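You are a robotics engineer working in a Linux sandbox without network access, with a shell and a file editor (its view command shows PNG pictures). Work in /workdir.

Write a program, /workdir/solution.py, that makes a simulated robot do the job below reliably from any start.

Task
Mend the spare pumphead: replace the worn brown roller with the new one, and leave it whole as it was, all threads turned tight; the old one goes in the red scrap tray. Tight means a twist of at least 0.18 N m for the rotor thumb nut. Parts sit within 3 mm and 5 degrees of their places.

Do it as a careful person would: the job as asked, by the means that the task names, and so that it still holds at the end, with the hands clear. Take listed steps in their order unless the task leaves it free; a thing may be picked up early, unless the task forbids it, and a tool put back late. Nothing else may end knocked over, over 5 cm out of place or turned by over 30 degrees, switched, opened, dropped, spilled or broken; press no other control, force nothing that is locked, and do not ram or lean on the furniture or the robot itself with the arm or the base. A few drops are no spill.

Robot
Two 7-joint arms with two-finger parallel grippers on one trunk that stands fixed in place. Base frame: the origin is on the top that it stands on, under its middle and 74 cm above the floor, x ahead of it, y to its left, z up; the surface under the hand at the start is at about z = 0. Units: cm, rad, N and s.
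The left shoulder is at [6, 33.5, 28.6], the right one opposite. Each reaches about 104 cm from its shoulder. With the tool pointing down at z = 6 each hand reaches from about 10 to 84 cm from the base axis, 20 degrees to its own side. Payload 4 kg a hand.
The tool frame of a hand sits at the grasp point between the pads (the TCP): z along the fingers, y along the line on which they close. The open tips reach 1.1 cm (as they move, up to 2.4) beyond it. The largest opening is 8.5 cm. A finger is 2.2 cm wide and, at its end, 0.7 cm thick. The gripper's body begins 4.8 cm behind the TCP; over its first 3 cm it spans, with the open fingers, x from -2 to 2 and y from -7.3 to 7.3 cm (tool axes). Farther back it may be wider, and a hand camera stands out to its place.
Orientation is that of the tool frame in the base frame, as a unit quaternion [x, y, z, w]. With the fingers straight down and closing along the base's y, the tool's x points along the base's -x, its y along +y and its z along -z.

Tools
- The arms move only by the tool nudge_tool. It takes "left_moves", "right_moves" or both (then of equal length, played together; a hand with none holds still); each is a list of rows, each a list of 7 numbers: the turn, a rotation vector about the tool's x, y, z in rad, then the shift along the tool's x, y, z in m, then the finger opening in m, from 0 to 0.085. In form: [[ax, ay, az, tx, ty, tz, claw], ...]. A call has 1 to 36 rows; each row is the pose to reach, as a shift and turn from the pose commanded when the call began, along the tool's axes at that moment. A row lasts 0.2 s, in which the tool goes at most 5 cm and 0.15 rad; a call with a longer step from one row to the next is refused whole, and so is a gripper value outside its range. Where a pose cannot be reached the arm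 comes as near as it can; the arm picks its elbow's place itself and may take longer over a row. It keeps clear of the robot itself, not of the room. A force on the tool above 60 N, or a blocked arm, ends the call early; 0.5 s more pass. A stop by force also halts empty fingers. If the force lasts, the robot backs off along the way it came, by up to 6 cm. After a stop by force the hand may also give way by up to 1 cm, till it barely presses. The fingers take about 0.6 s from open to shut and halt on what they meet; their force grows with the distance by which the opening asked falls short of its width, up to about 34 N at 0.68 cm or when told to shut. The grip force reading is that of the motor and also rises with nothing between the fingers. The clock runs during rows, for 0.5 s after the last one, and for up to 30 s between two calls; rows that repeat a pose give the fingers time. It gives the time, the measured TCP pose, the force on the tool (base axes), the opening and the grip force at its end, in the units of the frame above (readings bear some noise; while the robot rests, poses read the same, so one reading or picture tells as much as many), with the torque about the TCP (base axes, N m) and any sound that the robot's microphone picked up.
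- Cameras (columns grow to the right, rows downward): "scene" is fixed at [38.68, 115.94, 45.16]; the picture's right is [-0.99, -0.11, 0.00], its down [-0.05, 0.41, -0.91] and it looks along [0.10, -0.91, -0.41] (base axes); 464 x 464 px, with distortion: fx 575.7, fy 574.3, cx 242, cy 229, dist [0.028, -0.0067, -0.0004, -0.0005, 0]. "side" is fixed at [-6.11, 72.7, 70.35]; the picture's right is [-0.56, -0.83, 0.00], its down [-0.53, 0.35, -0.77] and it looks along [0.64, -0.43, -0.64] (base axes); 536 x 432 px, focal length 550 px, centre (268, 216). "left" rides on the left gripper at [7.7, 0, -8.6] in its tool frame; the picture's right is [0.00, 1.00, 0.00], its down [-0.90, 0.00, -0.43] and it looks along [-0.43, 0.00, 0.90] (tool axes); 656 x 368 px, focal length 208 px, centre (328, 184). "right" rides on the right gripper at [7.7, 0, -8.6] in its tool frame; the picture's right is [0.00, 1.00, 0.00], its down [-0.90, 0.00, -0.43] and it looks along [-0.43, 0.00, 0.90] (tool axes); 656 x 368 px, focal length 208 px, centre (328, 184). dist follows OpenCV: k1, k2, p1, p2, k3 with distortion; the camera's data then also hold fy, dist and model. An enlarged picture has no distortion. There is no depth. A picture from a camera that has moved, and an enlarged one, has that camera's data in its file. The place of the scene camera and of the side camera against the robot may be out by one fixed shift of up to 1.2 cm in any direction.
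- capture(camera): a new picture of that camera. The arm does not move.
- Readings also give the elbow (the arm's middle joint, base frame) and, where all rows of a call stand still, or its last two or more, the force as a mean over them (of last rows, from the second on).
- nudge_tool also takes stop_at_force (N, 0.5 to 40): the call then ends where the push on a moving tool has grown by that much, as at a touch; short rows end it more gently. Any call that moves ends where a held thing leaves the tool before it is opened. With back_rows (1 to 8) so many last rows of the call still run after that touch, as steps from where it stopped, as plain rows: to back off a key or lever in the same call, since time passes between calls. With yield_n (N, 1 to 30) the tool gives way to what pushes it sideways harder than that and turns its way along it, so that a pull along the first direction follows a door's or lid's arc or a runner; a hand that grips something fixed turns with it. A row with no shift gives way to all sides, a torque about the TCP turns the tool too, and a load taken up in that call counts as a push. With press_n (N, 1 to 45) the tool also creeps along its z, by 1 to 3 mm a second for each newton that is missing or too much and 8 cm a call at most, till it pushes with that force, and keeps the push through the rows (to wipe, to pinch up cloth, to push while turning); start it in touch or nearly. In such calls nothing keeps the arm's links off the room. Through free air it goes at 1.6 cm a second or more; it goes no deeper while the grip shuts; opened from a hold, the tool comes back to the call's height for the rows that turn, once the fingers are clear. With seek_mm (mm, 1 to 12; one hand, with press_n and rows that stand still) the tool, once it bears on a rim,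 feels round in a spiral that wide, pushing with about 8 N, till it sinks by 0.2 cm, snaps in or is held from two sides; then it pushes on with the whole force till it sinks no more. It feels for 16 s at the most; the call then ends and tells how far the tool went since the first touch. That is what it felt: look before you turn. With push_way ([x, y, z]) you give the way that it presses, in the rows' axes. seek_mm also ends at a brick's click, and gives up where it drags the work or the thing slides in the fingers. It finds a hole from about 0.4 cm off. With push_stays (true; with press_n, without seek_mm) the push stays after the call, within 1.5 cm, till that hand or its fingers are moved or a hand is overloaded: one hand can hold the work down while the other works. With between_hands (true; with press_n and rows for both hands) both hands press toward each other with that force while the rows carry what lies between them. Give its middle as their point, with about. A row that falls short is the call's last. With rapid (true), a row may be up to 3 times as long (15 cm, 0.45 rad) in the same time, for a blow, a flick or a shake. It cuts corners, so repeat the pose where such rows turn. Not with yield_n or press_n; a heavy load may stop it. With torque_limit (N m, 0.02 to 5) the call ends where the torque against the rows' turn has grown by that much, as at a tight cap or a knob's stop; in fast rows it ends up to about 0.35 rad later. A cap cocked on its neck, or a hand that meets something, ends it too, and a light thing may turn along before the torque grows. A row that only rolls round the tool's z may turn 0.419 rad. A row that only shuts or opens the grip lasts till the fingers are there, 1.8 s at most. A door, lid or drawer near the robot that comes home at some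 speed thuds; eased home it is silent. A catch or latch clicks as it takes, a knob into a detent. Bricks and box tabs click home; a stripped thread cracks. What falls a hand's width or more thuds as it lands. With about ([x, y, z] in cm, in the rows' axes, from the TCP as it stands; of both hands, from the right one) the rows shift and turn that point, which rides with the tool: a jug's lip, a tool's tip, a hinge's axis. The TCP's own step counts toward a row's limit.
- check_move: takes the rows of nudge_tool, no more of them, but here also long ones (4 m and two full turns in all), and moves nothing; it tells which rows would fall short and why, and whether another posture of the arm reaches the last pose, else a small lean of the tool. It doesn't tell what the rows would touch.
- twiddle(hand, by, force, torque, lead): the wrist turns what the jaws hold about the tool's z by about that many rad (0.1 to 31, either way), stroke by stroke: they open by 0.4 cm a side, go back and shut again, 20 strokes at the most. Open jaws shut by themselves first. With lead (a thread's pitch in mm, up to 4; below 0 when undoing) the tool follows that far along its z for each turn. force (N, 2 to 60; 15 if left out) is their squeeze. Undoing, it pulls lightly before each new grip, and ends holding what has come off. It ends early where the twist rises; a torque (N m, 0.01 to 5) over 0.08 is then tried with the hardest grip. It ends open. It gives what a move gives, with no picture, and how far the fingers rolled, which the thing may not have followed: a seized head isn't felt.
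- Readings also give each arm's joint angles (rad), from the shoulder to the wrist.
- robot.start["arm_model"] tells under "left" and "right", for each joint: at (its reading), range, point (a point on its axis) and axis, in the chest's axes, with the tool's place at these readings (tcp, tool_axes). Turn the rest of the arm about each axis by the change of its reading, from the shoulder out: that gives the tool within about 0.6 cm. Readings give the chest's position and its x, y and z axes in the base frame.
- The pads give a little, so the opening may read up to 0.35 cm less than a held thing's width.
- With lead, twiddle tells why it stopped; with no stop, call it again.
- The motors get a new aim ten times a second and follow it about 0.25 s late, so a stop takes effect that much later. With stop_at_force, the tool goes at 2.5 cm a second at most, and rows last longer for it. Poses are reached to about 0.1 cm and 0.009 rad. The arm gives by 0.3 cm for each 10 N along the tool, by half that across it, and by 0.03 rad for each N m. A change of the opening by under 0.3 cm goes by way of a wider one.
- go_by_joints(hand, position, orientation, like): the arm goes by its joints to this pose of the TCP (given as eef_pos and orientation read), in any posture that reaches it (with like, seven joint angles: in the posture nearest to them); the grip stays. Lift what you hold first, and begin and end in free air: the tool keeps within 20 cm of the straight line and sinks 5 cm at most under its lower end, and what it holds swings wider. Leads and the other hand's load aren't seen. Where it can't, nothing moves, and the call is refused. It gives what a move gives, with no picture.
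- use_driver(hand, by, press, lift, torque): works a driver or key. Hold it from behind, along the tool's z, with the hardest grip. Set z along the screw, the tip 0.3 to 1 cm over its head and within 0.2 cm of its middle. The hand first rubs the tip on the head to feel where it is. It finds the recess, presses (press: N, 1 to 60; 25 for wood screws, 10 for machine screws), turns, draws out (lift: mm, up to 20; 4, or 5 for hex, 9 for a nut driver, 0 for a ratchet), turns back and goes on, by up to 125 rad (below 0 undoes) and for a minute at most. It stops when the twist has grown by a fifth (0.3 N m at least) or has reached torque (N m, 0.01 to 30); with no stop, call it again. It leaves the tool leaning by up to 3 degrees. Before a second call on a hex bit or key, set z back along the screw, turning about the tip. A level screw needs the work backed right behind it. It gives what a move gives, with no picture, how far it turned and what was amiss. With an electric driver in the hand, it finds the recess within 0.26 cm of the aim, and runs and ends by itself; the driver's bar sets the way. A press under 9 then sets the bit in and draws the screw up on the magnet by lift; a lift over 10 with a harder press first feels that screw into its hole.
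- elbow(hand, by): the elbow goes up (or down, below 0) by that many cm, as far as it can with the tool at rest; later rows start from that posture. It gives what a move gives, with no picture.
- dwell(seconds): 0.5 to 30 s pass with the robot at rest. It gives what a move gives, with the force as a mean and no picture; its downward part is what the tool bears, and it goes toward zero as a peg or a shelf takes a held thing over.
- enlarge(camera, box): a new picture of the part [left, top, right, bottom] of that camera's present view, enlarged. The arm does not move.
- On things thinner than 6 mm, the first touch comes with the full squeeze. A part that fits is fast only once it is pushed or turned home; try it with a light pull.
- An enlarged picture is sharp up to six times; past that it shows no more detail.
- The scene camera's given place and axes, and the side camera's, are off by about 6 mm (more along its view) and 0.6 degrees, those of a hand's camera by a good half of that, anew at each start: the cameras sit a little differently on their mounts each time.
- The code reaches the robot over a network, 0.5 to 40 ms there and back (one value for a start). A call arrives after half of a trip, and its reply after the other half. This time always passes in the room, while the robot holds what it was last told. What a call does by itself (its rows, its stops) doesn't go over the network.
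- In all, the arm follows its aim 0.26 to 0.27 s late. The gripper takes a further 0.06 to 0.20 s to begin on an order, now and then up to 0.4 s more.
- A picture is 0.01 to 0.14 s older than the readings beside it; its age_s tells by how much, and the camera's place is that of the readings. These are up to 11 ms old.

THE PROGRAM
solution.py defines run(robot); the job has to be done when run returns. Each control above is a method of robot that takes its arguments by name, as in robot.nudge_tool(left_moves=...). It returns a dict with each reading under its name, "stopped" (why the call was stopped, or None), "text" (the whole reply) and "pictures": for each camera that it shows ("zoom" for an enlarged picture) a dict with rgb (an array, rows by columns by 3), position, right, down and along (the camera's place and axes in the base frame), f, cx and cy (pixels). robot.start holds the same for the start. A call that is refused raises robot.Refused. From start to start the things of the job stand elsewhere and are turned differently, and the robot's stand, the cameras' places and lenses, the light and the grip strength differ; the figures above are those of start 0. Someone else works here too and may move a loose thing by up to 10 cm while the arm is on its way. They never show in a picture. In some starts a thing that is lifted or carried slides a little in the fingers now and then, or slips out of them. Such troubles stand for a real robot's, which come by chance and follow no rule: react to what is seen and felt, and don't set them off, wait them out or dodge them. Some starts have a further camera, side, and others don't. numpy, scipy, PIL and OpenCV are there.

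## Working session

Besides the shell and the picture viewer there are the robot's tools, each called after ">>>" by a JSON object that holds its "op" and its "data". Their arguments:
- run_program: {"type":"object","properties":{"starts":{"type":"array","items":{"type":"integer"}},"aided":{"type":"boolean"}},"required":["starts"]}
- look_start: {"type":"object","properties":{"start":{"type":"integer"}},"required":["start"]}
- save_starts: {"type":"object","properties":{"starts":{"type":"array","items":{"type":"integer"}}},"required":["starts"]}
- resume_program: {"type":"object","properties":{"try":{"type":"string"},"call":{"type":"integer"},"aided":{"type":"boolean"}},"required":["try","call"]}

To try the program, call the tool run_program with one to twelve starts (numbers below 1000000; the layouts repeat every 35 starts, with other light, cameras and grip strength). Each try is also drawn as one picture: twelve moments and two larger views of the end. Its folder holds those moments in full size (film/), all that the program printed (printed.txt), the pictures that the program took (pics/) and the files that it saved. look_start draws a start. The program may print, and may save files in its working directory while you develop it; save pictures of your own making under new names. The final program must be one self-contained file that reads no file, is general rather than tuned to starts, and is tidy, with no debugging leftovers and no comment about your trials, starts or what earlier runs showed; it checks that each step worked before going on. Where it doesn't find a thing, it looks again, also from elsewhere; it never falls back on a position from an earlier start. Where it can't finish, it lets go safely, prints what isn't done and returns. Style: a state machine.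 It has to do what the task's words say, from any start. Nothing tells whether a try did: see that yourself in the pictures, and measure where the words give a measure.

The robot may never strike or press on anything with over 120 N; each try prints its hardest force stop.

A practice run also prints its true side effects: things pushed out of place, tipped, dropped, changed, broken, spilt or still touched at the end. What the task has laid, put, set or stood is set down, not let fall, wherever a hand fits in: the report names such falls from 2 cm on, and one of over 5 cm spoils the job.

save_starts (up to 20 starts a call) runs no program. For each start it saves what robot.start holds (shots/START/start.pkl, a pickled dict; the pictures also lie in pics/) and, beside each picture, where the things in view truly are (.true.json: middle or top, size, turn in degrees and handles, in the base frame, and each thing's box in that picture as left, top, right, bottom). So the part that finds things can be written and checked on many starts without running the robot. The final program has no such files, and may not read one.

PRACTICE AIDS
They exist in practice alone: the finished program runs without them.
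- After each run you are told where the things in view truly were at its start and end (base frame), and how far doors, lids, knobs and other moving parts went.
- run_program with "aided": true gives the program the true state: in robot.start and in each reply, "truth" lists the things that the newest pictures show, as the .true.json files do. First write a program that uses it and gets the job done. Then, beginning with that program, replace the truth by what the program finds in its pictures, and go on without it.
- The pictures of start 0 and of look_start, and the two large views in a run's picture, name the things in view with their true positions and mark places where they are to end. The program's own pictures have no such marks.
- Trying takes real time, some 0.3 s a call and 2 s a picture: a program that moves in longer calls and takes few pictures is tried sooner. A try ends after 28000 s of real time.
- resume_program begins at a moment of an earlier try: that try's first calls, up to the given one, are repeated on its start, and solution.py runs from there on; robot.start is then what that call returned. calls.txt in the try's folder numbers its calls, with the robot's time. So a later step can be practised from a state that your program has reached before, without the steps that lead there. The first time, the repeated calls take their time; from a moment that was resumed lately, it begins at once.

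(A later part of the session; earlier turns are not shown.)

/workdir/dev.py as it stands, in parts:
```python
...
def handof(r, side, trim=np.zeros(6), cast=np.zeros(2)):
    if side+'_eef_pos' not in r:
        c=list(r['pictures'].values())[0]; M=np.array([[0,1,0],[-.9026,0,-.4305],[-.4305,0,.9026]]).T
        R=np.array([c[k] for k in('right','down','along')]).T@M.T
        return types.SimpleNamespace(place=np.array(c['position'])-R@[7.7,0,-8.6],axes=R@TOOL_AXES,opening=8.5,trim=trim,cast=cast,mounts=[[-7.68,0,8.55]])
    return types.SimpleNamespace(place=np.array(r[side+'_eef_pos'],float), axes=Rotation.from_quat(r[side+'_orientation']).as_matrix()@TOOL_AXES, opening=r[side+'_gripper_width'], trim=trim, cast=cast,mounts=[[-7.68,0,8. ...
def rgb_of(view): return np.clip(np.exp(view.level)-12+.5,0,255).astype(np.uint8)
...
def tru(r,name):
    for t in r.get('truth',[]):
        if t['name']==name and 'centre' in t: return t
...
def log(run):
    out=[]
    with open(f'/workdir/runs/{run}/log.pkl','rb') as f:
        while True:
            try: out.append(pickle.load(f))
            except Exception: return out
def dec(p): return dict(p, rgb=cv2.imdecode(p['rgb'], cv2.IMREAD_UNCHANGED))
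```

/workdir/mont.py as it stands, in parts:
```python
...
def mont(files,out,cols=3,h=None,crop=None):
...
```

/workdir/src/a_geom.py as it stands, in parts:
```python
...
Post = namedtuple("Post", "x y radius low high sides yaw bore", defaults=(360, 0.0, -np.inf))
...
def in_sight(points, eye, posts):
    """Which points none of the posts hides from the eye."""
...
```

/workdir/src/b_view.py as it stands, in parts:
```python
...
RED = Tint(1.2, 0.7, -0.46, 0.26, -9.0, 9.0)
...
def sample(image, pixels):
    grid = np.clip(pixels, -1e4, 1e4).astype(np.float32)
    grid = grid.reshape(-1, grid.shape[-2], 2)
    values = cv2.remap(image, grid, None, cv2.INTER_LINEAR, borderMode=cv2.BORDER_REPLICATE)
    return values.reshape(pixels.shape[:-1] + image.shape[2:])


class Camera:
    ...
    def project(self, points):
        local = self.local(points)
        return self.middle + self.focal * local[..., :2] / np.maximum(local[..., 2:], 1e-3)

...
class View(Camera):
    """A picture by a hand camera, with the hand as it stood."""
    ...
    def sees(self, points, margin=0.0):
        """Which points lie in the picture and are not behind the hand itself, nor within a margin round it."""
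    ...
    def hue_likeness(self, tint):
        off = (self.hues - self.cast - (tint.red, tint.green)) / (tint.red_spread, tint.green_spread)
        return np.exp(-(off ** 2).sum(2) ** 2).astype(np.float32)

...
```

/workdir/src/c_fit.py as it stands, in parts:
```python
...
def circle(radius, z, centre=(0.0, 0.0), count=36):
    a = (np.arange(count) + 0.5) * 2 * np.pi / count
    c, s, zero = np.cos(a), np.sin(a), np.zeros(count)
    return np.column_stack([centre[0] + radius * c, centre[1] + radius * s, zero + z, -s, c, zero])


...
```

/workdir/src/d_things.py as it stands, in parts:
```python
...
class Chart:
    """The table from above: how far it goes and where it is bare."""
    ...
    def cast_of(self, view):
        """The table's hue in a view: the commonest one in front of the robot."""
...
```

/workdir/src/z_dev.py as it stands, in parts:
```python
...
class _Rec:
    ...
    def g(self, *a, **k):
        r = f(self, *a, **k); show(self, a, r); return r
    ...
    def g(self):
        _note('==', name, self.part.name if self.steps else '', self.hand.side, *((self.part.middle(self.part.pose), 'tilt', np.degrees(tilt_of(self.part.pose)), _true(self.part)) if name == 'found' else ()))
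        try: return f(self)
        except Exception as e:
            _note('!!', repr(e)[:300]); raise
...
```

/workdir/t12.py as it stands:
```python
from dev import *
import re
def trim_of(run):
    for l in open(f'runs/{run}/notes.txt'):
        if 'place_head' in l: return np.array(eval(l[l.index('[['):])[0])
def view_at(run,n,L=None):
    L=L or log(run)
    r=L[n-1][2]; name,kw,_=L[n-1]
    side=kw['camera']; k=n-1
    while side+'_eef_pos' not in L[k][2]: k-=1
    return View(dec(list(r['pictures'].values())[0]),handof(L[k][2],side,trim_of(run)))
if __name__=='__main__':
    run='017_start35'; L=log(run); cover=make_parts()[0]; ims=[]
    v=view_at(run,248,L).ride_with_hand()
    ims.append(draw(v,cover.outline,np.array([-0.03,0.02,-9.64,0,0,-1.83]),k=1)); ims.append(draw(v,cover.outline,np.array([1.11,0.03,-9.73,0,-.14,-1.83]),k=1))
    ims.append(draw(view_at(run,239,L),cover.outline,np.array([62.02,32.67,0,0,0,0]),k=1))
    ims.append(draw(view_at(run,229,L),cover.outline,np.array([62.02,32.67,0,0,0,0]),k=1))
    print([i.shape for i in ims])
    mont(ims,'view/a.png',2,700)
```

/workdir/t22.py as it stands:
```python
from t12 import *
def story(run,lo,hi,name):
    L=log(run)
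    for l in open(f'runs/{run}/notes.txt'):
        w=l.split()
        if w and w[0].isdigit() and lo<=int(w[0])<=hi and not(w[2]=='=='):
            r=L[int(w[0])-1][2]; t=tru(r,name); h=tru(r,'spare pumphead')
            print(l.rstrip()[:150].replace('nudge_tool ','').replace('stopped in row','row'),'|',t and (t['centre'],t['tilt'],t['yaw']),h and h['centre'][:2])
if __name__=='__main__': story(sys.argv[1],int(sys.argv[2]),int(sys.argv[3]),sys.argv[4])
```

>>> {"op": "run_program", "data": {"starts": [87,88,89,90,91,92,93,94,95,96,97,98], "aided": true}}

```text
start 87: the program ran to its end; ended at 739 s after 291 calls; force stops 0; side effects: none; picture: runs/023_start87/film.png
truly, at the start (base frame, cm): spare pumphead middle [43.1, -33.5, 4.2], turned 126.0 degrees; new roller middle [36.1, -3.7, 1.2], turned 25.0 degrees; white roller middle [41.1, -32.6, 4.7], turned 126.0 degrees; white roller middle [43.3, -35.6, 4.7], turned 126.0 degrees; rotor disc middle [43.1, -33.5, 6.3], turned 126.0 degrees; brass collar middle [43.1, -33.5, 7.2], turned 126.0 degrees; rotor thumb nut middle [43.1, -33.5, 8.6], turned 126.0 degrees; clear rotor cover middle [43.1, -33.5, 7.6], turned 126.0 degrees; worn brown roller middle [44.8, -32.2, 4.7], turned 126.0 degrees; red scrap tray top [55.9, -45.3, 0.4], turned 156.0 degrees; red scrap tray middle [55.9, -45.3, 1.4], turned 156.0 degrees; green spares tray middle [27.7, -12.9, 0.6], turned 128.0 degrees
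truly, at the end (base frame, cm): spare pumphead middle [43.1, -33.5, 4.2], turned 126.0 degrees; new roller middle [44.8, -32.2, 4.7], turned -12.0 degrees; white roller middle [41.2, -32.6, 4.7], turned 126.0 degrees; white roller middle [43.3, -35.6, 4.7], turned 126.0 degrees; rotor disc middle [43.1, -33.5, 6.3], turned 126.0 degrees; brass collar middle [43.1, -33.5, 7.2], turned 125.0 degrees; rotor thumb nut middle [43.1, -33.5, 8.6], turned -150.0 degrees; clear rotor cover middle [43.1, -33.5, 7.6], turned 123.0 degrees; worn brown roller middle [55.7, -45.3, 1.6], turned 111.0 degrees; red scrap tray top [55.9, -45.3, 0.4], turned 156.0 degrees
cover: set aside
thumb nut: set aside
collar: set aside
reach_mounted: the disc is not in the fingers
disc: set aside
worn roller: put in the scrap tray
new roller: mounted
disc: mounted
collar: mounted
thumb nut: mounted
cover: mounted
The pumphead is mended.
real 1361 cpu 126

start 88: the program ran to its end; ended at 642 s after 244 calls; force stops 0; side effects: none; picture: runs/023_start88/film.png
truly, at the start (base frame, cm): spare pumphead middle [35.4, -34.3, 4.2], turned 152.0 degrees; new roller middle [50.8, -40.6, 1.2], turned -144.0 degrees; white roller middle [33.3, -34.3, 4.7], turned 152.0 degrees; white roller middle [36.5, -36.0, 4.7], turned 152.0 degrees; rotor disc middle [35.4, -34.3, 6.3], turned 152.0 degrees; brass collar middle [35.4, -34.3, 7.2], turned 152.0 degrees; rotor thumb nut middle [35.4, -34.3, 8.6], turned 152.0 degrees; clear rotor cover middle [35.4, -34.3, 7.6], turned 152.0 degrees; worn brown roller middle [36.4, -32.4, 4.7], turned 152.0 degrees; red scrap tray top [52.5, -25.5, 0.4], turned 152.0 degrees; green spares tray middle [33.8, -9.4, 0.6], turned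 165.0 degrees; red scrap tray middle [52.5, -25.5, 1.4], turned 152.0 degrees
truly, at the end (base frame, cm): spare pumphead middle [35.4, -34.3, 4.2], turned 152.0 degrees; new roller middle [36.4, -32.4, 4.7], turned -141.0 degrees; white roller middle [33.3, -34.3, 4.7], turned 152.0 degrees; white roller middle [36.5, -36.0, 4.7], turned 152.0 degrees; rotor disc middle [35.3, -34.3, 6.3], turned 152.0 degrees; brass collar middle [35.4, -34.3, 7.2], turned 152.0 degrees; rotor thumb nut middle [35.4, -34.3, 8.6], turned 42.0 degrees; clear rotor cover middle [35.4, -34.3, 7.6], turned 152.0 degrees; worn brown roller middle [52.3, -25.6, 1.6], turned 167.0 degrees; red scrap tray top [52.5, -25.5, 0.4], turned 152.0 degrees
cover: set aside
thumb nut: set aside
collar: set aside
disc: set aside
worn roller: put in the scrap tray
new roller: mounted
disc: mounted
collar: mounted
thumb nut: mounted
cover: mounted
The pumphead is mended.
real 1151 cpu 28

start 89: the program ran to its end; ended at 662 s after 245 calls; force stops 0; side effects: none; picture: runs/023_start89/film.png
truly, at the start (base frame, cm): spare pumphead middle [20.5, -4.5, 4.2], turned 48.0 degrees; new roller middle [40.6, 1.0, 1.2], turned 143.0 degrees; white roller middle [20.9, -2.5, 4.7], turned 48.0 degrees; rotor disc middle [20.5, -4.5, 6.3], turned 48.0 degrees; brass collar middle [20.5, -4.5, 7.2], turned 48.0 degrees; rotor thumb nut middle [20.5, -4.5, 8.6], turned 48.0 degrees; clear rotor cover middle [20.5, -4.5, 7.6], turned 48.0 degrees; worn brown roller middle [22.0, -6.0, 4.7], turned 48.0 degrees; red scrap tray top [28.3, -24.3, 0.4], turned 107.0 degrees; red scrap tray middle [28.3, -24.3, 1.4], turned 107.0 degrees; green spares tray middle [30.8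, 19.5, 0.6], turned 117.0 degrees
truly, at the end (base frame, cm): spare pumphead middle [20.5, -4.5, 4.2], turned 48.0 degrees; new roller middle [22.1, -5.9, 4.7], turned 70.0 degrees; white roller middle [20.9, -2.5, 4.7], turned 48.0 degrees; white roller middle [18.5, -5.1, 4.7], turned 48.0 degrees; rotor disc middle [20.5, -4.5, 6.3], turned 48.0 degrees; brass collar middle [20.5, -4.5, 7.2], turned 48.0 degrees; rotor thumb nut middle [20.5, -4.5, 8.6], turned 90.0 degrees; clear rotor cover middle [20.5, -4.5, 7.6], turned 48.0 degrees; worn brown roller middle [28.3, -24.0, 1.6], turned 48.0 degrees; red scrap tray top [28.3, -24.3, 0.4], turned 107.0 degrees
cover: set aside
thumb nut: set aside
collar: set aside
disc: set aside
worn roller: put in the scrap tray
new roller: mounted
disc: mounted
collar: mounted
thumb nut: mounted
cover: mounted
The pumphead is mended.
real 1143 cpu 28

start 90: the program ran to its end; ended at 689 s after 271 calls; force stops 0; side effects: none; picture: runs/023_start90/film.png
truly, at the start (base frame, cm): spare pumphead middle [21.7, 2.8, 4.2], turned 78.0 degrees; new roller middle [20.6, 26.4, 1.2], turned -89.0 degrees; white roller middle [21.1, 4.8, 4.7], turned 78.0 degrees; white roller middle [20.3, 1.2, 4.7], turned 78.0 degrees; rotor disc middle [21.7, 2.8, 6.3], turned 78.0 degrees; brass collar middle [21.7, 2.8, 7.2], turned 78.0 degrees; rotor thumb nut middle [21.7, 2.8, 8.6], turned 78.0 degrees; clear rotor cover middle [21.7, 2.8, 7.6], turned 78.0 degrees; worn brown roller middle [23.8, 2.3, 4.7], turned 78.0 degrees; red scrap tray top [26.9, -28.9, 0.4], turned 117.0 degrees; green spares tray middle [30.8, 19.6, 0.6], turned 91.0 degrees; red scrap tray middle [26.9, -28.9, 1.4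], turned 117.0 degrees
truly, at the end (base frame, cm): spare pumphead middle [21.8, 2.7, 4.2], turned 78.0 degrees; new roller middle [23.8, 2.3, 4.7], turned -86.0 degrees; white roller middle [21.1, 4.7, 4.7], turned 78.0 degrees; white roller middle [20.3, 1.2, 4.7], turned 78.0 degrees; rotor disc middle [21.8, 2.8, 6.3], turned 78.0 degrees; brass collar middle [21.8, 2.8, 7.2], turned 78.0 degrees; rotor thumb nut middle [21.8, 2.7, 8.6], turned 123.0 degrees; clear rotor cover middle [21.8, 2.7, 7.6], turned 78.0 degrees; worn brown roller middle [26.8, -28.8, 1.6], turned 65.0 degrees; red scrap tray top [26.9, -28.9, 0.4], turned 117.0 degrees
cover: set aside
thumb nut: set aside
collar: set aside
disc: set aside
worn roller: put in the scrap tray
new roller: mounted
disc: mounted
collar: mounted
thumb nut: mounted
cover: mounted
The pumphead is mended.
real 1148 cpu 28

start 91: the program ran to its end; ended at 647 s after 237 calls; force stops 0; side effects: none; picture: runs/023_start91/film.png
truly, at the start (base frame, cm): spare pumphead middle [46.0, -25.2, 4.2], turned 145.0 degrees; new roller middle [45.2, -1.7, 1.2], turned 131.0 degrees; white roller middle [44.0, -25.0, 4.7], turned 145.0 degrees; white roller middle [46.9, -27.1, 4.7], turned 145.0 degrees; rotor disc middle [46.0, -25.2, 6.3], turned 145.0 degrees; brass collar middle [46.0, -25.2, 7.2], turned 145.0 degrees; rotor thumb nut middle [46.0, -25.2, 8.6], turned 145.0 degrees; clear rotor cover middle [46.0, -25.2, 7.6], turned 145.0 degrees; worn brown roller middle [47.3, -23.5, 4.7], turned 145.0 degrees; red scrap tray top [60.5, -47.9, 0.4], turned 124.0 degrees; red scrap tray middle [60.5, -47.9, 1.4], turned 124.0 degrees; green spares tray middle [25.4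, -13.9, 0.6], turned 174.0 degrees
truly, at the end (base frame, cm): spare pumphead middle [46.1, -25.2, 4.2], turned 145.0 degrees; new roller middle [47.3, -23.5, 4.7], turned 110.0 degrees; white roller middle [44.0, -25.0, 4.7], turned 145.0 degrees; white roller middle [47.0, -27.1, 4.7], turned 145.0 degrees; rotor disc middle [46.0, -25.2, 6.3], turned 145.0 degrees; brass collar middle [46.0, -25.2, 7.2], turned 145.0 degrees; rotor thumb nut middle [46.1, -25.2, 8.6], turned 159.0 degrees; clear rotor cover middle [46.1, -25.2, 7.6], turned 144.0 degrees; worn brown roller middle [60.2, -47.8, 1.6], turned 115.0 degrees; red scrap tray top [60.5, -47.9, 0.4], turned 124.0 degrees
cover: set aside
thumb nut: set aside
collar: set aside
disc: set aside
worn roller: put in the scrap tray
new roller: mounted
disc: mounted
collar: mounted
thumb nut: mounted
cover: mounted
The pumphead is mended.
real 1157 cpu 27

start 92: the program ran to its end; ended at 684 s after 267 calls; force stops 0; side effects: none; picture: runs/023_start92/film.png
truly, at the start (base frame, cm): spare pumphead middle [50.4, -41.6, 4.2], turned 129.0 degrees; new roller middle [34.4, -24.1, 1.6], turned -103.0 degrees; white roller middle [48.4, -40.8, 4.7], turned 129.0 degrees; white roller middle [50.7, -43.7, 4.7], turned 129.0 degrees; rotor disc middle [50.4, -41.6, 6.3], turned 129.0 degrees; brass collar middle [50.4, -41.6, 7.2], turned 129.0 degrees; rotor thumb nut middle [50.4, -41.6, 8.6], turned 129.0 degrees; clear rotor cover middle [50.4, -41.6, 7.6], turned 129.0 degrees; worn brown roller middle [52.0, -40.3, 4.7], turned 129.0 degrees; red scrap tray top [66.7, -49.3, 0.4], turned 108.0 degrees; green spares tray middle [31.5, -21.4, 0.6], turned 106.0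 degrees; red scrap tray middle [66.7, -49.3, 1.4], turned 108.0 degrees
truly, at the end (base frame, cm): spare pumphead middle [50.3, -41.6, 4.2], turned 129.0 degrees; new roller middle [52.0, -40.2, 4.7], turned -139.0 degrees; white roller middle [48.4, -40.8, 4.7], turned 129.0 degrees; white roller middle [50.7, -43.6, 4.7], turned 129.0 degrees; rotor disc middle [50.3, -41.6, 6.3], turned 129.0 degrees; brass collar middle [50.3, -41.5, 7.2], turned 136.0 degrees; rotor thumb nut middle [50.3, -41.6, 8.6], turned 160.0 degrees; clear rotor cover middle [50.3, -41.6, 7.6], turned 129.0 degrees; worn brown roller middle [66.4, -49.1, 1.6], turned 129.0 degrees; red scrap tray top [66.7, -49.3, 0.4], turned 108.0 degrees
cover: set aside
thumb nut: set aside
collar: set aside
disc: set aside
worn roller: put in the scrap tray
new roller: mounted
disc: mounted
bring: the right hand did not get to its place (stopped in row 8 (right hand): the held thing left the tool; the commanded pose is now the measured one)
collar: mounted
thumb nut: mounted
cover: mounted
The pumphead is mended.
real 1178 cpu 30

start 93: the program ran to its end; ended at 458 s after 245 calls; force stops 0; side effects: none; picture: runs/023_start93/film.png
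truly, at the start (base frame, cm): spare pumphead middle [30.7, 32.7, 4.2], turned -119.0 degrees; new roller middle [11.9, 21.5, 1.6], turned 15.0 degrees; white roller middle [30.7, 30.6, 4.7], turned -119.0 degrees; white roller middle [32.5, 33.7, 4.7], turned -119.0 degrees; rotor disc middle [30.7, 32.7, 6.3], turned -119.0 degrees; brass collar middle [30.7, 32.7, 7.2], turned -119.0 degrees; rotor thumb nut middle [30.7, 32.7, 8.6], turned -119.0 degrees; clear rotor cover middle [30.7, 32.7, 7.6], turned -119.0 degrees; worn brown roller middle [28.9, 33.7, 4.7], turned -119.0 degrees; red scrap tray top [40.3, 47.3, 0.4], turned -104.0 degrees; red scrap tray middle [40.3, 47.3, 1.4], turned -104.0 degrees; green spares tray middle [10.3, 18.1, 0.6], turned -164.0 degrees
truly, at the end (base frame, cm): spare pumphead middle [30.7, 32.7, 4.2], turned -119.0 degrees; new roller middle [11.9, 21.5, 1.6], turned 15.0 degrees; white roller middle [30.7, 30.6, 4.7], turned -119.0 degrees; white roller middle [32.5, 33.8, 4.7], turned -119.0 degrees; rotor disc middle [41.5, 9.0, 0.3], turned -149.0 degrees; brass collar middle [32.5, 15.1, 0.6], turned -149.0 degrees; rotor thumb nut middle [41.1, 20.0, 0.9], turned 109.0 degrees; clear rotor cover middle [50.1, 29.4, 4.6], turned -117.0 degrees; worn brown roller middle [49.5, 16.1, 1.2], turned -153.0 degrees; red scrap tray top [40.3, 47.3, 0.4], turned -104.0 degrees
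cover: set aside
thumb nut: set aside
collar: set aside
disc: set aside
scrap: the scrap tray is not under the roller
scrap: the scrap tray is not under the roller
scrap: the scrap tray is not under the roller
scrap: the scrap tray is not under the roller
scrap: the scrap tray is not under the roller
scrap: the scrap tray is not under the roller
scrap: the scrap tray is not under the roller
scrap: the scrap tray is not under the roller
scrap: the scrap tray is not under the roller
Not done: the worn roller is not put in the scrap tray.
Not done: the new roller is not mounted.
Not done: the disc is not mounted.
Not done: the collar is not mounted.
Not done: the thumb nut is not mounted.
Not done: the cover is not mounted.
real 748 cpu 27

start 94: the program ran to its end; ended at 661 s after 246 calls; force stops 0; side effects: none; picture: runs/023_start94/film.png
truly, at the start (base frame, cm): spare pumphead middle [33.2, -9.2, 4.2], turned 135.0 degrees; new roller middle [24.5, 13.6, 1.2], turned 24.0 degrees; white roller middle [31.2, -8.7, 4.7], turned 135.0 degrees; rotor disc middle [33.2, -9.2, 6.3], turned 135.0 degrees; brass collar middle [33.2, -9.2, 7.2], turned 135.0 degrees; rotor thumb nut middle [33.2, -9.2, 8.6], turned 135.0 degrees; clear rotor cover middle [33.2, -9.2, 7.6], turned 135.0 degrees; worn brown roller middle [34.7, -7.7, 4.7], turned 135.0 degrees; red scrap tray top [30.9, -35.5, 0.4], turned 106.0 degrees; red scrap tray middle [30.9, -35.5, 1.4], turned 106.0 degrees; green spares tray middle [35.2, 13.6, 0.6], turned 84.0 degrees
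truly, at the end (base frame, cm): spare pumphead middle [33.2, -9.2, 4.2], turned 135.0 degrees; new roller middle [34.7, -7.7, 4.7], turned 55.0 degrees; white roller middle [31.2, -8.6, 4.7], turned 135.0 degrees; white roller middle [33.8, -11.2, 4.7], turned 135.0 degrees; rotor disc middle [33.2, -9.2, 6.3], turned 135.0 degrees; brass collar middle [33.3, -9.2, 7.2], turned 135.0 degrees; rotor thumb nut middle [33.2, -9.2, 8.6], turned 162.0 degrees; clear rotor cover middle [33.2, -9.2, 7.6], turned 135.0 degrees; worn brown roller middle [30.5, -35.4, 1.6], turned 90.0 degrees; red scrap tray top [30.9, -35.5, 0.4], turned 106.0 degrees
cover: set aside
thumb nut: set aside
collar: set aside
disc: set aside
worn roller: put in the scrap tray
new roller: mounted
disc: mounted
collar: mounted
thumb nut: mounted
cover: mounted
The pumphead is mended.
real 1134 cpu 27

start 95: the program ran to its end; ended at 653 s after 244 calls; force stops 0; side effects: none; picture: runs/023_start95/film.png
truly, at the start (base frame, cm): spare pumphead middle [27.8, 4.2, 4.2], turned 96.0 degrees; new roller middle [35.8, 15.9, 1.2], turned -23.0 degrees; white roller middle [26.6, 5.9, 4.7], turned 96.0 degrees; white roller middle [26.9, 2.3, 4.7], turned 96.0 degrees; rotor disc middle [27.8, 4.2, 6.3], turned 96.0 degrees; brass collar middle [27.8, 4.2, 7.2], turned 96.0 degrees; rotor thumb nut middle [27.8, 4.2, 8.6], turned 96.0 degrees; clear rotor cover middle [27.8, 4.2, 7.6], turned 96.0 degrees; worn brown roller middle [29.9, 4.4, 4.7], turned 96.0 degrees; red scrap tray top [21.4, -18.1, 0.4], turned 6.0 degrees; red scrap tray middle [21.4, -18.1, 1.4], turned 6.0 degrees; green spares tray middle [22.7, 20.4, 0.6], turned 66.0 degrees
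truly, at the end (base frame, cm): spare pumphead middle [27.8, 4.2, 4.2], turned 96.0 degrees; new roller middle [29.9, 4.4, 4.7], turned -33.0 degrees; white roller middle [26.5, 5.9, 4.7], turned 96.0 degrees; white roller middle [26.9, 2.3, 4.7], turned 96.0 degrees; rotor disc middle [27.8, 4.2, 6.3], turned 96.0 degrees; brass collar middle [27.8, 4.2, 7.2], turned 96.0 degrees; rotor thumb nut middle [27.8, 4.2, 8.6], turned 129.0 degrees; clear rotor cover middle [27.8, 4.2, 7.6], turned 96.0 degrees; worn brown roller middle [21.1, -18.0, 1.6], turned 66.0 degrees; red scrap tray top [21.4, -18.1, 0.4], turned 6.0 degrees
cover: set aside
thumb nut: set aside
collar: set aside
disc: set aside
worn roller: put in the scrap tray
new roller: mounted
disc: mounted
collar: mounted
thumb nut: mounted
cover: mounted
The pumphead is mended.
real 1076 cpu 27

start 96: the program ran to its end; ended at 689 s after 266 calls; force stops 0; side effects: none; picture: runs/023_start96/film.png
truly, at the start (base frame, cm): spare pumphead middle [54.9, -28.4, 4.2], turned 80.0 degrees; new roller middle [36.1, -16.4, 1.6], turned -105.0 degrees; white roller middle [54.2, -26.4, 4.7], turned 80.0 degrees; white roller middle [53.6, -30.0, 4.7], turned 80.0 degrees; rotor disc middle [54.9, -28.4, 6.3], turned 80.0 degrees; brass collar middle [54.9, -28.4, 7.2], turned 80.0 degrees; rotor thumb nut middle [54.9, -28.4, 8.6], turned 80.0 degrees; clear rotor cover middle [54.9, -28.4, 7.6], turned 80.0 degrees; worn brown roller middle [57.0, -28.7, 4.7], turned 80.0 degrees; red scrap tray top [61.2, -51.0, 0.4], turned 103.0 degrees; green spares tray middle [32.1, -17.6, 0.6], turned 155.0 degrees; red scrap tray middle [61.2, -51.0, 1.4], turned 103.0 degrees
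truly, at the end (base frame, cm): spare pumphead middle [54.9, -28.4, 4.2], turned 80.0 degrees; new roller middle [56.9, -28.8, 4.7], turned 125.0 degrees; white roller middle [54.1, -26.5, 4.7], turned 80.0 degrees; white roller middle [53.5, -30.0, 4.7], turned 80.0 degrees; rotor disc middle [54.8, -28.4, 6.3], turned 80.0 degrees; brass collar middle [54.8, -28.4, 7.2], turned 79.0 degrees; rotor thumb nut middle [54.9, -28.4, 8.6], turned -134.0 degrees; clear rotor cover middle [54.9, -28.4, 7.6], turned 80.0 degrees; worn brown roller middle [60.7, -51.0, 1.6], turned 50.0 degrees; red scrap tray top [61.2, -51.0, 0.4], turned 103.0 degrees
cover: set aside
thumb nut: set aside
collar: set aside
disc: set aside
worn roller: put in the scrap tray
new roller: mounted
disc: mounted
collar: mounted
thumb nut: mounted
cover: mounted
The pumphead is mended.
real 1227 cpu 34

start 97: the program ran to its end; ended at 736 s after 295 calls; force stops 0; side effects: none; picture: runs/023_start97/film.png
truly, at the start (base frame, cm): spare pumphead middle [41.6, -12.0, 4.2], turned 140.0 degrees; new roller middle [30.3, 7.6, 1.2], turned 137.0 degrees; white roller middle [39.6, -11.6, 4.7], turned 140.0 degrees; white roller middle [42.4, -13.9, 4.7], turned 140.0 degrees; rotor disc middle [41.6, -12.0, 6.3], turned 140.0 degrees; brass collar middle [41.6, -12.0, 7.2], turned 140.0 degrees; rotor thumb nut middle [41.6, -12.0, 8.6], turned 140.0 degrees; clear rotor cover middle [41.6, -12.0, 7.6], turned 140.0 degrees; worn brown roller middle [43.0, -10.4, 4.7], turned 140.0 degrees; red scrap tray top [50.0, -35.8, 0.4], turned 110.0 degrees; red scrap tray middle [50.0, -35.8, 1.4], turned 110.0 degrees
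truly, at the end (base frame, cm): spare pumphead middle [41.7, -11.9, 4.2], turned 140.0 degrees; new roller middle [43.0, -10.3, 4.7], turned 94.0 degrees; white roller middle [39.7, -11.5, 4.7], turned 140.0 degrees; white roller middle [42.4, -13.8, 4.7], turned 140.0 degrees; rotor disc middle [41.7, -11.9, 6.3], turned 140.0 degrees; brass collar middle [41.7, -11.9, 7.2], turned 141.0 degrees; rotor thumb nut middle [41.7, -11.9, 8.6], turned -133.0 degrees; clear rotor cover middle [41.7, -11.9, 7.6], turned 139.0 degrees; worn brown roller middle [49.8, -35.9, 1.6], turned 111.0 degrees; red scrap tray top [50.0, -35.8, 0.4], turned 110.0 degrees
cover: set aside
thumb nut: set aside
collar: set aside
disc: set aside
worn roller: put in the scrap tray
new roller: mounted
disc: mounted
collar: mounted
thumb nut: mounted
cover: mounted
The pumphead is mended.
real 1254 cpu 32

start 98: the program ran to its end; ended at 733 s after 280 calls; force stops 0; side effects: none; picture: runs/023_start98/film.png
truly, at the start (base frame, cm): spare pumphead middle [38.9, -27.0, 4.2], turned 119.0 degrees; new roller middle [53.9, -31.7, 1.2], turned -92.0 degrees; white roller middle [37.1, -26.0, 4.7], turned 119.0 degrees; white roller middle [38.9, -29.1, 4.7], turned 119.0 degrees; rotor disc middle [38.9, -27.0, 6.3], turned 119.0 degrees; brass collar middle [38.9, -27.0, 7.2], turned 119.0 degrees; rotor thumb nut middle [38.9, -27.0, 8.6], turned 119.0 degrees; clear rotor cover middle [38.9, -27.0, 7.6], turned 119.0 degrees; worn brown roller middle [40.7, -26.0, 4.7], turned 119.0 degrees; red scrap tray top [59.0, -43.0, 0.4], turned 136.0 degrees; green spares tray middle [32.2, -8.8, 0.6], turned 143.0 degrees; red scrap tray middle [59.0,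 -43.0, 1.4], turned 136.0 degrees
truly, at the end (base frame, cm): spare pumphead middle [38.8, -27.0, 4.2], turned 118.0 degrees; new roller middle [40.6, -26.1, 4.7], turned -137.0 degrees; white roller middle [37.0, -25.9, 4.7], turned 119.0 degrees; white roller middle [38.7, -29.1, 4.7], turned 118.0 degrees; rotor disc middle [38.7, -27.0, 6.3], turned 118.0 degrees; brass collar middle [38.8, -27.1, 7.2], turned 119.0 degrees; rotor thumb nut middle [38.8, -27.0, 8.6], turned 178.0 degrees; clear rotor cover middle [38.8, -27.0, 7.6], turned 119.0 degrees; worn brown roller middle [58.6, -42.8, 1.6], turned 104.0 degrees; red scrap tray top [59.0, -43.0, 0.4], turned 136.0 degrees
cover: set aside
thumb nut: set aside
collar: set aside
lift: the disc is not in the fingers
set_aside: the right hand did not get to its place (stopped in row 10 (right hand): the held thing left the tool; the commanded pose is now the measured one)
disc: set aside
worn roller: put in the scrap tray
new roller: mounted
disc: mounted
collar: mounted
thumb nut: mounted
cover: mounted
The pumphead is mended.
real 1324 cpu 126
```

```bash
cd /workdir; grep -n "red \|tray\|choose" runs/023_start93/notes.txt | cut -c1-150 | head -24; python t22.py 023_start87 92 125 'rotor disc' | grep -v "judge\|head" | cut -c1-220;  python t22.py 023_start98 92 135 'rotor disc' | grep -v "judge\|head" | cut -c1-220
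```

```text
3:   6    4.9    tray [40.6  47.42]
5:  10   17.3    tray [10.63 18.19]
6:  13   23.2    tray [ 9.94 20.52]
7:  16   29.2    tray None
9:  24   40.5    tray [39.85 47.  ]
14:  32   45.2    choose left [30.67 32.62 12.7   3.15  0.  ] polar [24.68  0.03] of 24
18:  40   54.1    choose left [50.15 29.5   9.93  3.16  0.  ] polar [44.29  0.09] of 24
26:  50   66.7    choose left [30.67 32.62 10.5   3.15  0.  ] polar [24.68  0.03] of 24
33:  68  251.3    choose left [41.   19.99  2.9   4.46 -0.  ] polar [37.34  1.68] of 24
44:  80  269.1    choose left [30.67 32.62  9.25  4.73  0.  ] polar [24.68  1.6 ] of 24
47:  87  277.8    choose left [32.52 15.03  2.92  4.2  -0.  ] polar [32.03  1.66] of 24
56:  98  291.0    choose left [30.67 32.62  8.1   4.73  0.  ] polar [24.68  1.6 ] of 6
59: 106  301.6    choose left [41.51  9.02  2.3   4.2  -0.  ] polar [42.85  1.65] of 24
68: 118  317.9    choose left [28.84 33.65  7.    2.63  0.  ] polar [22.85 -0.54] of 2
71: 125  330.9    choose left [39.96 46.98  3.74  2.89 -0.  ] polar [36.72 -0.64] of 24
72: 127  333.5    red 0.74
73: 130  335.3    tray [39.71 47.17]
74: 130  335.3 !! Trouble('the scrap tray is not under the roller')
78: 133  337.4    choose left [39.82 47.14  3.74  2.89 -0.  ] polar [36.66 -0.65] of 24
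79: 135  339.2    red 0.73
80: 138  341.0    tray [39.79 47.2 ]
81: 138  341.0 !! Trouble('the scrap tray is not under the roller')
85: 141  343.0    choose left [39.91 47.18  3.74  2.89 -0.  ] polar [36.75 -0.65] of 24
86: 143  344.8    red 0.74
  96  304.7 !! Trouble('the disc is not in the fingers') | ([43.0, -33.5, 6.3], 0, 125.0) [43.1, -33.5]
 119  332.2    comb disc [ 43.19 -33.42   6.    -0.    -0.     0.62] mid [ 43.19 -33.42   6.3 ] true [43.1, -33.5, 6.3] tilt 0 cpu 92.60 | ([43.1, -33.5, 6.3], 0, 125.0) [43.1, -33.5]
 123  363.5    choose right [ 43.13 -33.45   8.1    2.72   0.  ] polar [37.13 -0.41] of 6 | ([43.1, -33.5, 6.3], 0, 125.0) [43.1, -33.5]
  96  313.1   {'stop_at_force': 20} [38.87, -26.97, 11.68] F [-0.2, 0.7, 0.2] w 0.00 j7 0.94   row 9 (right hand): the held thin | ([38.9, -27.0, 6.3], 0, 120.0) [38.9, -27.0]
  96  313.1 !! Trouble('the disc is not in the fingers') | ([38.9, -27.0, 6.3], 0, 120.0) [38.9, -27.0]
 118  340.0   elbow {'by': 15} [39.0, -26.95, 18.05] F [-0.5, 0.1, -0.3] w 8.52 j7 1.81 | ([38.9, -27.0, 6.3], 0, 120.0) [38.9, -27.0]
 120  340.0    comb disc [ 38.81 -26.97   5.92  -0.     0.02   0.52] mid [ 38.82 -26.97   6.22] true [38.9, -27.0, 6.3] tilt 0 cpu 91.14 | ([38.9, -27.0, 6.3], 0, 120.0) [38.9, -27.0]
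 124  371.3    choose right [ 38.8  -26.98   8.1    4.7    0.  ] polar [33.36  1.37] of 6 | ([38.9, -27.0, 6.3], 0, 120.0) [38.9, -27.0]
 130  381.3    choose right [ 45.52 -38.99   2.22   3.65  -0.  ] polar [39.98  0.66] of 24 | ([38.8, -27.1, 9.8], 1, 119.0) [38.9, -27.0]
 131  384.1   {} [45.07, -38.36, 5.1] F [-0.2, 0.1, -0.5] w 0.03 j7 0.66   row 10 (right hand): the held thing left the tool | ([45.0, -37.8, 0.3], 0, 112.0) [38.9, -27.0]
 131  384.1 !! Trouble('the right hand did not get to its place (row 10 (right hand): the held thing left the tool; the commanded pose is n | ([45.0, -37.8, 0.3], 0, 112.0) [38.9, -27.0]
```

```bash
cd /workdir; cat > t36.py <<'EOF'
from t12 import *
def cast(L,side):
    for k,(name,kw,r) in enumerate(L):
        if name=='capture' and kw['camera']==side:
            j=k
            while side+'_eef_pos' not in L[j][2]: j-=1
            return Chart().cast_of(View(dec(r['pictures'][side]),handof(L[j][2],side)))
if __name__=='__main__':
    run='023_start93'; L=log(run); ims=[]
    for n in (127,130,24):
        v=view_at(run,n,L); v.cast=cast(L,'left'); im=rgb_of(v); ims+=[im,np.dstack([v.hue_likeness(RED)*255]*3).astype(np.uint8)]
        px=v.project(circle(3,.4,(39.96,46.98),12)[:,:3]); print(np.round(sample(v.hues,px)-v.cast,2).T); print(sample(im,px).T)
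    mont(ims,'view/a.png',2,330)
EOF
python t36.py; python - <<'EOF'
from t12 import *
for run,ns in (('023_start87',range(91,99)),('023_start98',range(91,98)),('022_start79',range(92,104))):
    L=log(run)
    for n in ns:
        name,kw,r=L[n-1]
        if 'right_eef_pos' in r: 
            t=tru(r,'rotor disc'); print(run,n,name,r['right_eef_pos'],'w',r['right_gripper_width'],'f',r['right_gripper_force'],r['right_ft_force'],r.get('heard',''),(r['stopped'] or '')[:60],t and (t['centre'],t['tilt']))
EOF
```

```text
[[ 1.19  0.83  0.81  0.78  0.54  0.96  0.45  0.82  0.78  0.83  1.13  1.29]
 [-0.45 -0.32 -0.31 -0.29 -0.11 -0.05 -0.11 -0.32 -0.29 -0.32 -0.41 -0.45]]
[[136 173 178 172  34  67  34 179 171 179 132 122]
 [ 50  94  98  98  26  44  27  97  98  97  53  41]
 [ 45  91  95  96  23  27  25  94  95  94  48  35]]
[[ 0.86  0.88  0.92  0.99  1.06  1.11  1.1   0.99  0.94  0.91  0.89  0.87]
 [-0.33 -0.34 -0.35 -0.38 -0.4  -0.43 -0.42 -0.37 -0.37 -0.35 -0.34 -0.33]]
[[161 162 160 156 151 138 150 166 166 164 162 161]
 [ 84  83  79  70  64  54  61  78  80  82  82  84]
 [ 81  80  75  67  60  51  56  73  77  78  79  80]]
[[ 0.88  0.96  1.04  1.12  1.19  1.24  1.19  1.    0.97  0.96  0.94  0.89]
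 [-0.33 -0.37 -0.39 -0.43 -0.45 -0.47 -0.46 -0.38 -0.38 -0.37 -0.36 -0.35]]
[[170 166 164 160 153 138 152 172 175 170 167 167]
 [ 89  79  72  64  57  48  56  79  82  81  81  84]
 [ 84  75  67  59  52  43  52  74  78  77  77  81]]
023_start87 91 nudge_tool [43.15, -33.51, 16.05] w 7.17 f 0.0 [0.3, -0.6, 0.3]   ([43.1, -33.5, 6.3], 0)
023_start87 92 nudge_tool [43.05, -33.43, 11.98] w 7.17 f 0.1 [-0.4, 0.2, 1.3]   ([43.1, -33.5, 6.3], 0)
023_start87 93 nudge_tool [43.04, -33.44, 12.02] w 7.17 f 0.1 [0.4, -1.2, 0.0]   ([43.1, -33.5, 6.3], 0)
023_start87 94 nudge_tool [43.16, -33.44, 12.0] w 7.17 f 0.1 [0.7, -0.5, 0.7]   ([43.1, -33.5, 6.3], 0)
023_start87 95 nudge_tool [43.12, -33.43, 8.27] w 7.17 f 0.1 [-0.7, 0.3, 0.2]   ([43.1, -33.5, 6.3], 0)
023_start87 96 nudge_tool [43.08, -33.47, 8.97] w 0.61 f 40.5 [-6.6, 0.2, 17.1]   ([43.0, -33.5, 6.3], 0)
023_start87 97 nudge_tool [43.08, -33.47, 8.97] w 0.61 f 40.9 [-5.5, 0.2, 17.9]   ([43.0, -33.5, 6.3], 0)
023_start87 98 nudge_tool [43.07, -33.47, 8.97] w 2.22 f 0.1 [0.8, 0.4, 0.3]   ([43.0, -33.5, 6.3], 0)
023_start98 92 nudge_tool [38.91, -27.02, 15.97] w 7.21 f 0.1 [0.8, 0.1, 0.9]   ([38.9, -27.0, 6.3], 0)
023_start98 93 nudge_tool [38.85, -26.93, 12.05] w 7.21 f 0.1 [-0.5, 0.4, 0.1]   ([38.9, -27.0, 6.3], 0)
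023_start98 94 nudge_tool [38.86, -26.96, 8.26] w 7.21 f 0.0 [1.0, 0.1, -0.3]   ([38.9, -27.0, 6.3], 0)
023_start98 95 nudge_tool [38.88, -27.0, 8.26] w 5.57 f 35.3 [0.2, -0.3, 0.7]   ([38.9, -27.1, 6.3], 1)
023_start98 96 nudge_tool [38.87, -26.97, 11.68] w 0.0 f 29.5 [-0.2, 0.7, 0.2]  stopped in row 9 (right hand): the held thing left the tool; ([38.9, -27.0, 6.3], 0)
023_start98 97 nudge_tool [38.87, -26.98, 11.67] w 0.0 f 29.7 [-0.6, -0.3, -0.2]   ([38.9, -27.0, 6.3], 0)
022_start79 92 nudge_tool [32.88, -33.19, 12.17] w 7.26 f 0.1 [0.8, 0.6, -0.2]   ([32.8, -33.1, 6.3], 0)
022_start79 93 nudge_tool [32.79, -33.35, 12.2] w 7.26 f 0.1 [-0.4, 0.3, -0.3]   ([32.8, -33.1, 6.3], 0)
022_start79 94 nudge_tool [32.77, -33.31, 12.07] w 7.26 f 0.1 [0.4, 0.5, -0.3]   ([32.8, -33.1, 6.3], 0)
022_start79 95 nudge_tool [32.75, -33.31, 8.07] w 7.26 f 0.2 [0.0, 0.1, 0.2]   ([32.8, -33.1, 6.3], 0)
022_start79 96 nudge_tool [32.74, -33.33, 8.09] w 5.56 f 42.9 [1.5, 0.5, -0.3]   ([32.7, -33.2, 6.3], 0)
022_start79 97 nudge_tool [32.76, -33.28, 11.56] w 0.02 f 30.4 [-0.7, -1.0, 0.9]  stopped in row 9 (right hand): the held thing left the tool; ([43.0, -27.3, 1.0], 15)
022_start79 98 nudge_tool [32.75, -33.28, 11.56] w 0.02 f 30.7 [0.1, 0.5, 0.7]   ([43.0, -27.3, 1.0], 15)
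022_start79 99 nudge_tool [32.74, -33.33, 16.04] w 0.02 f 30.1 [0.3, 0.4, 0.5]   ([43.0, -27.3, 1.0], 15)
022_start79 101 nudge_tool [32.69, -33.27, 24.98] w 8.49 f 0.0 [-0.5, -0.5, -0.5]   ([43.0, -27.3, 1.0], 15)
```

View /workdir/view/a.png

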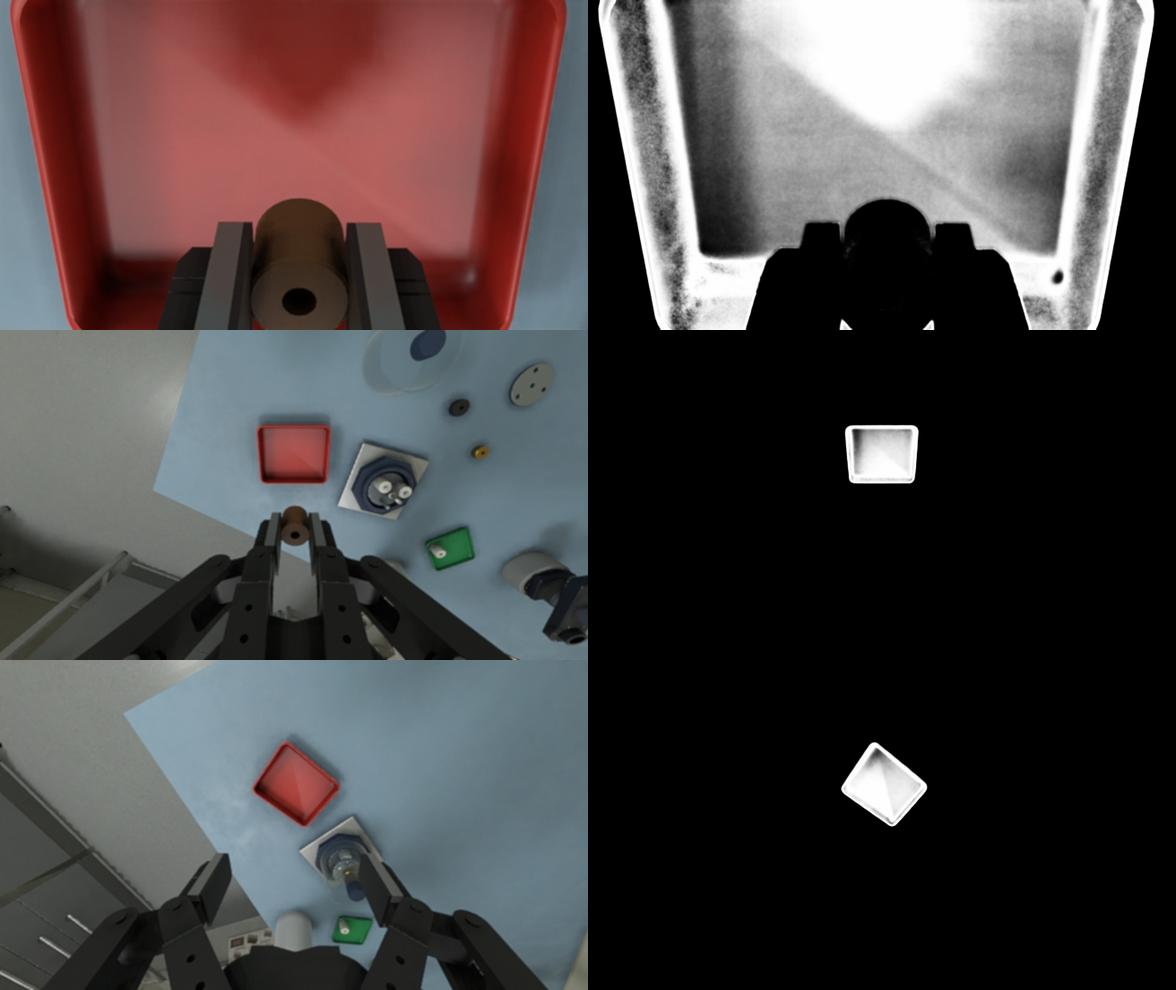

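```bash
cd /workdir; cat > t37.py <<'EOF'
from t36 import *
import os
G=[]; RED_=[]
for run in [r for r in sorted(os.listdir('runs')) if r[:3] in sys.argv[1:]]:
    if not os.path.exists(f'runs/{run}/notes.txt'): continue
    L=log(run); N=[l for l in open(f'runs/{run}/notes.txt')]; casts={}
    for i,l in enumerate(N):
        w=l.split()
        if len(w)>3 and w[2]=='red':
            n=int(w[0]); side=L[n-1][1]['camera']; v=view_at(run,n,L); v.cast=casts.setdefault(side,cast(L,side)); t=tru(L[n-1][2],'red scrap tray')
            if t:
                pts=np.vstack([circle(r,.4,t['centre'],24)[:,:3] for r in (2.2,3)]); ok=v.sees(pts,.2)&in_sight(pts,v.place,[Post(*v.hand_place[:2],1.4,0,v.hand_place[2])])
                h=(sample(v.hues,v.project(pts))-v.cast)[ok]
                if len(h): RED_.append((float(w[3]),run,n,*np.round([np.percentile(h[:,0],15),np.percentile(h[:,1],85),np.percentile(h[:,0],90),np.percentile(h[:,1],10)],2).tolist()))
        m=re.match(r'\s*(\d+)\s+\S+ == lift disc (left|right)',l)
        if m and 'recover' not in N[i-1]:
            n=int(m[1]); r=L[n-1][2]; s=m[2]; z=r[s+'_eef_pos'][2]; t=tru(r,'rotor disc')
            if not t or t['tilt']%180>4 and t['tilt']<176: continue
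            nxt=next((x for x in N[i+1:] if '!!' in x or '== inspect' in x or '== push_home' in x),'')
            G.append((round(t['centre'][2]+.3-(z-2.0),2),'head' if z>5 else 'table',run,'SLIP' if ('left the tool' in nxt and 'DRILL' not in nxt) or 'not in the fingers' in nxt else 'drill' if 'DRILL' in nxt else ''))
for x in sorted(RED_)[:14]: print(x)
A=np.array([x[3:] for x in RED_]); print(len(A),A.min(0),A.max(0))
for where in ('head','table'):
    b=np.array([g[0] for g in G if g[1]==where]); print(where,len(b),np.percentile(b,[0,5,25,50,75,95,100]))
    print('  slips',[(g[0],g[2]) for g in sorted(G) if g[1]==where and g[3]=='SLIP'])
EOF
python t37.py 016 017 018 019 021 022 023; grep -h "== lift\|!!" runs/0{16,17,18,19,21,22,23}*/notes.txt | awk '/== lift/{p=$5} /!!/ && !/DRILL/ && (/left the tool/){print p}' | sort | uniq -c
```

```text
(0.0, '021_start72', 162, 1.2300000190734863, -0.46000000834465027, 1.2300000190734863, -0.46000000834465027)
(0.0, '021_start76', 127, 1.1399999856948853, -0.4300000071525574, 1.159999966621399, -0.4399999976158142)
(0.73, '023_start93', 135, 0.8100000023841858, -0.3100000023841858, 1.3200000524520874, -0.46000000834465027)
(0.74, '023_start93', 127, 0.8100000023841858, -0.3100000023841858, 1.2999999523162842, -0.46000000834465027)
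(0.74, '023_start93', 143, 0.800000011920929, -0.3100000023841858, 1.309999942779541, -0.44999998807907104)
(0.74, '023_start93', 171, 0.800000011920929, -0.30000001192092896, 1.2999999523162842, -0.46000000834465027)
(0.74, '023_start93', 179, 0.8100000023841858, -0.3100000023841858, 1.3300000429153442, -0.4699999988079071)
(0.74, '023_start93', 187, 0.8100000023841858, -0.3100000023841858, 1.3200000524520874, -0.46000000834465027)
(0.74, '023_start93', 222, 0.8100000023841858, -0.30000001192092896, 1.3200000524520874, -0.44999998807907104)
(0.75, '023_start93', 214, 0.800000011920929, -0.3100000023841858, 1.309999942779541, -0.46000000834465027)
(0.75, '023_start93', 230, 0.800000011920929, -0.3100000023841858, 1.2999999523162842, -0.46000000834465027)
(0.83, '021_start76', 144, 0.8700000047683716, -0.029999999329447746, 1.1399999856948853, -0.41999998688697815)
(0.84, '017_start58', 124, 0.8500000238418579, -0.3199999928474426, 1.0399999618530273, -0.4000000059604645)
(0.85, '021_start70', 193, 0.8500000238418579, -0.3199999928474426, 1.0700000524520874, -0.4099999964237213)
153 [ 0.8  -0.49  1.04 -0.53] [ 1.42 -0.02  1.52 -0.4 ]
head 78 [0.33  0.36  0.422 0.485 0.51  0.581 0.66 ]
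  slips [(0.34, '023_start98'), (0.38, '018_start54'), (0.4, '021_start64'), (0.47, '019_start60'), (0.47, '021_start72'), (0.49, '022_start77'), (0.51, '022_start79'), (0.52, '016_start27'), (0.53, '016_start9'), (0.58, '023_start98')]
table 80 [0.35  0.39  0.467 0.51  0.54  0.59  0.65 ]
  slips [(0.45, '022_start79'), (0.52, '022_start83'), (0.59, '022_start79'), (0.6, '019_start65')]
      1 collar
      1 cover
      9 disc
      1 new
```

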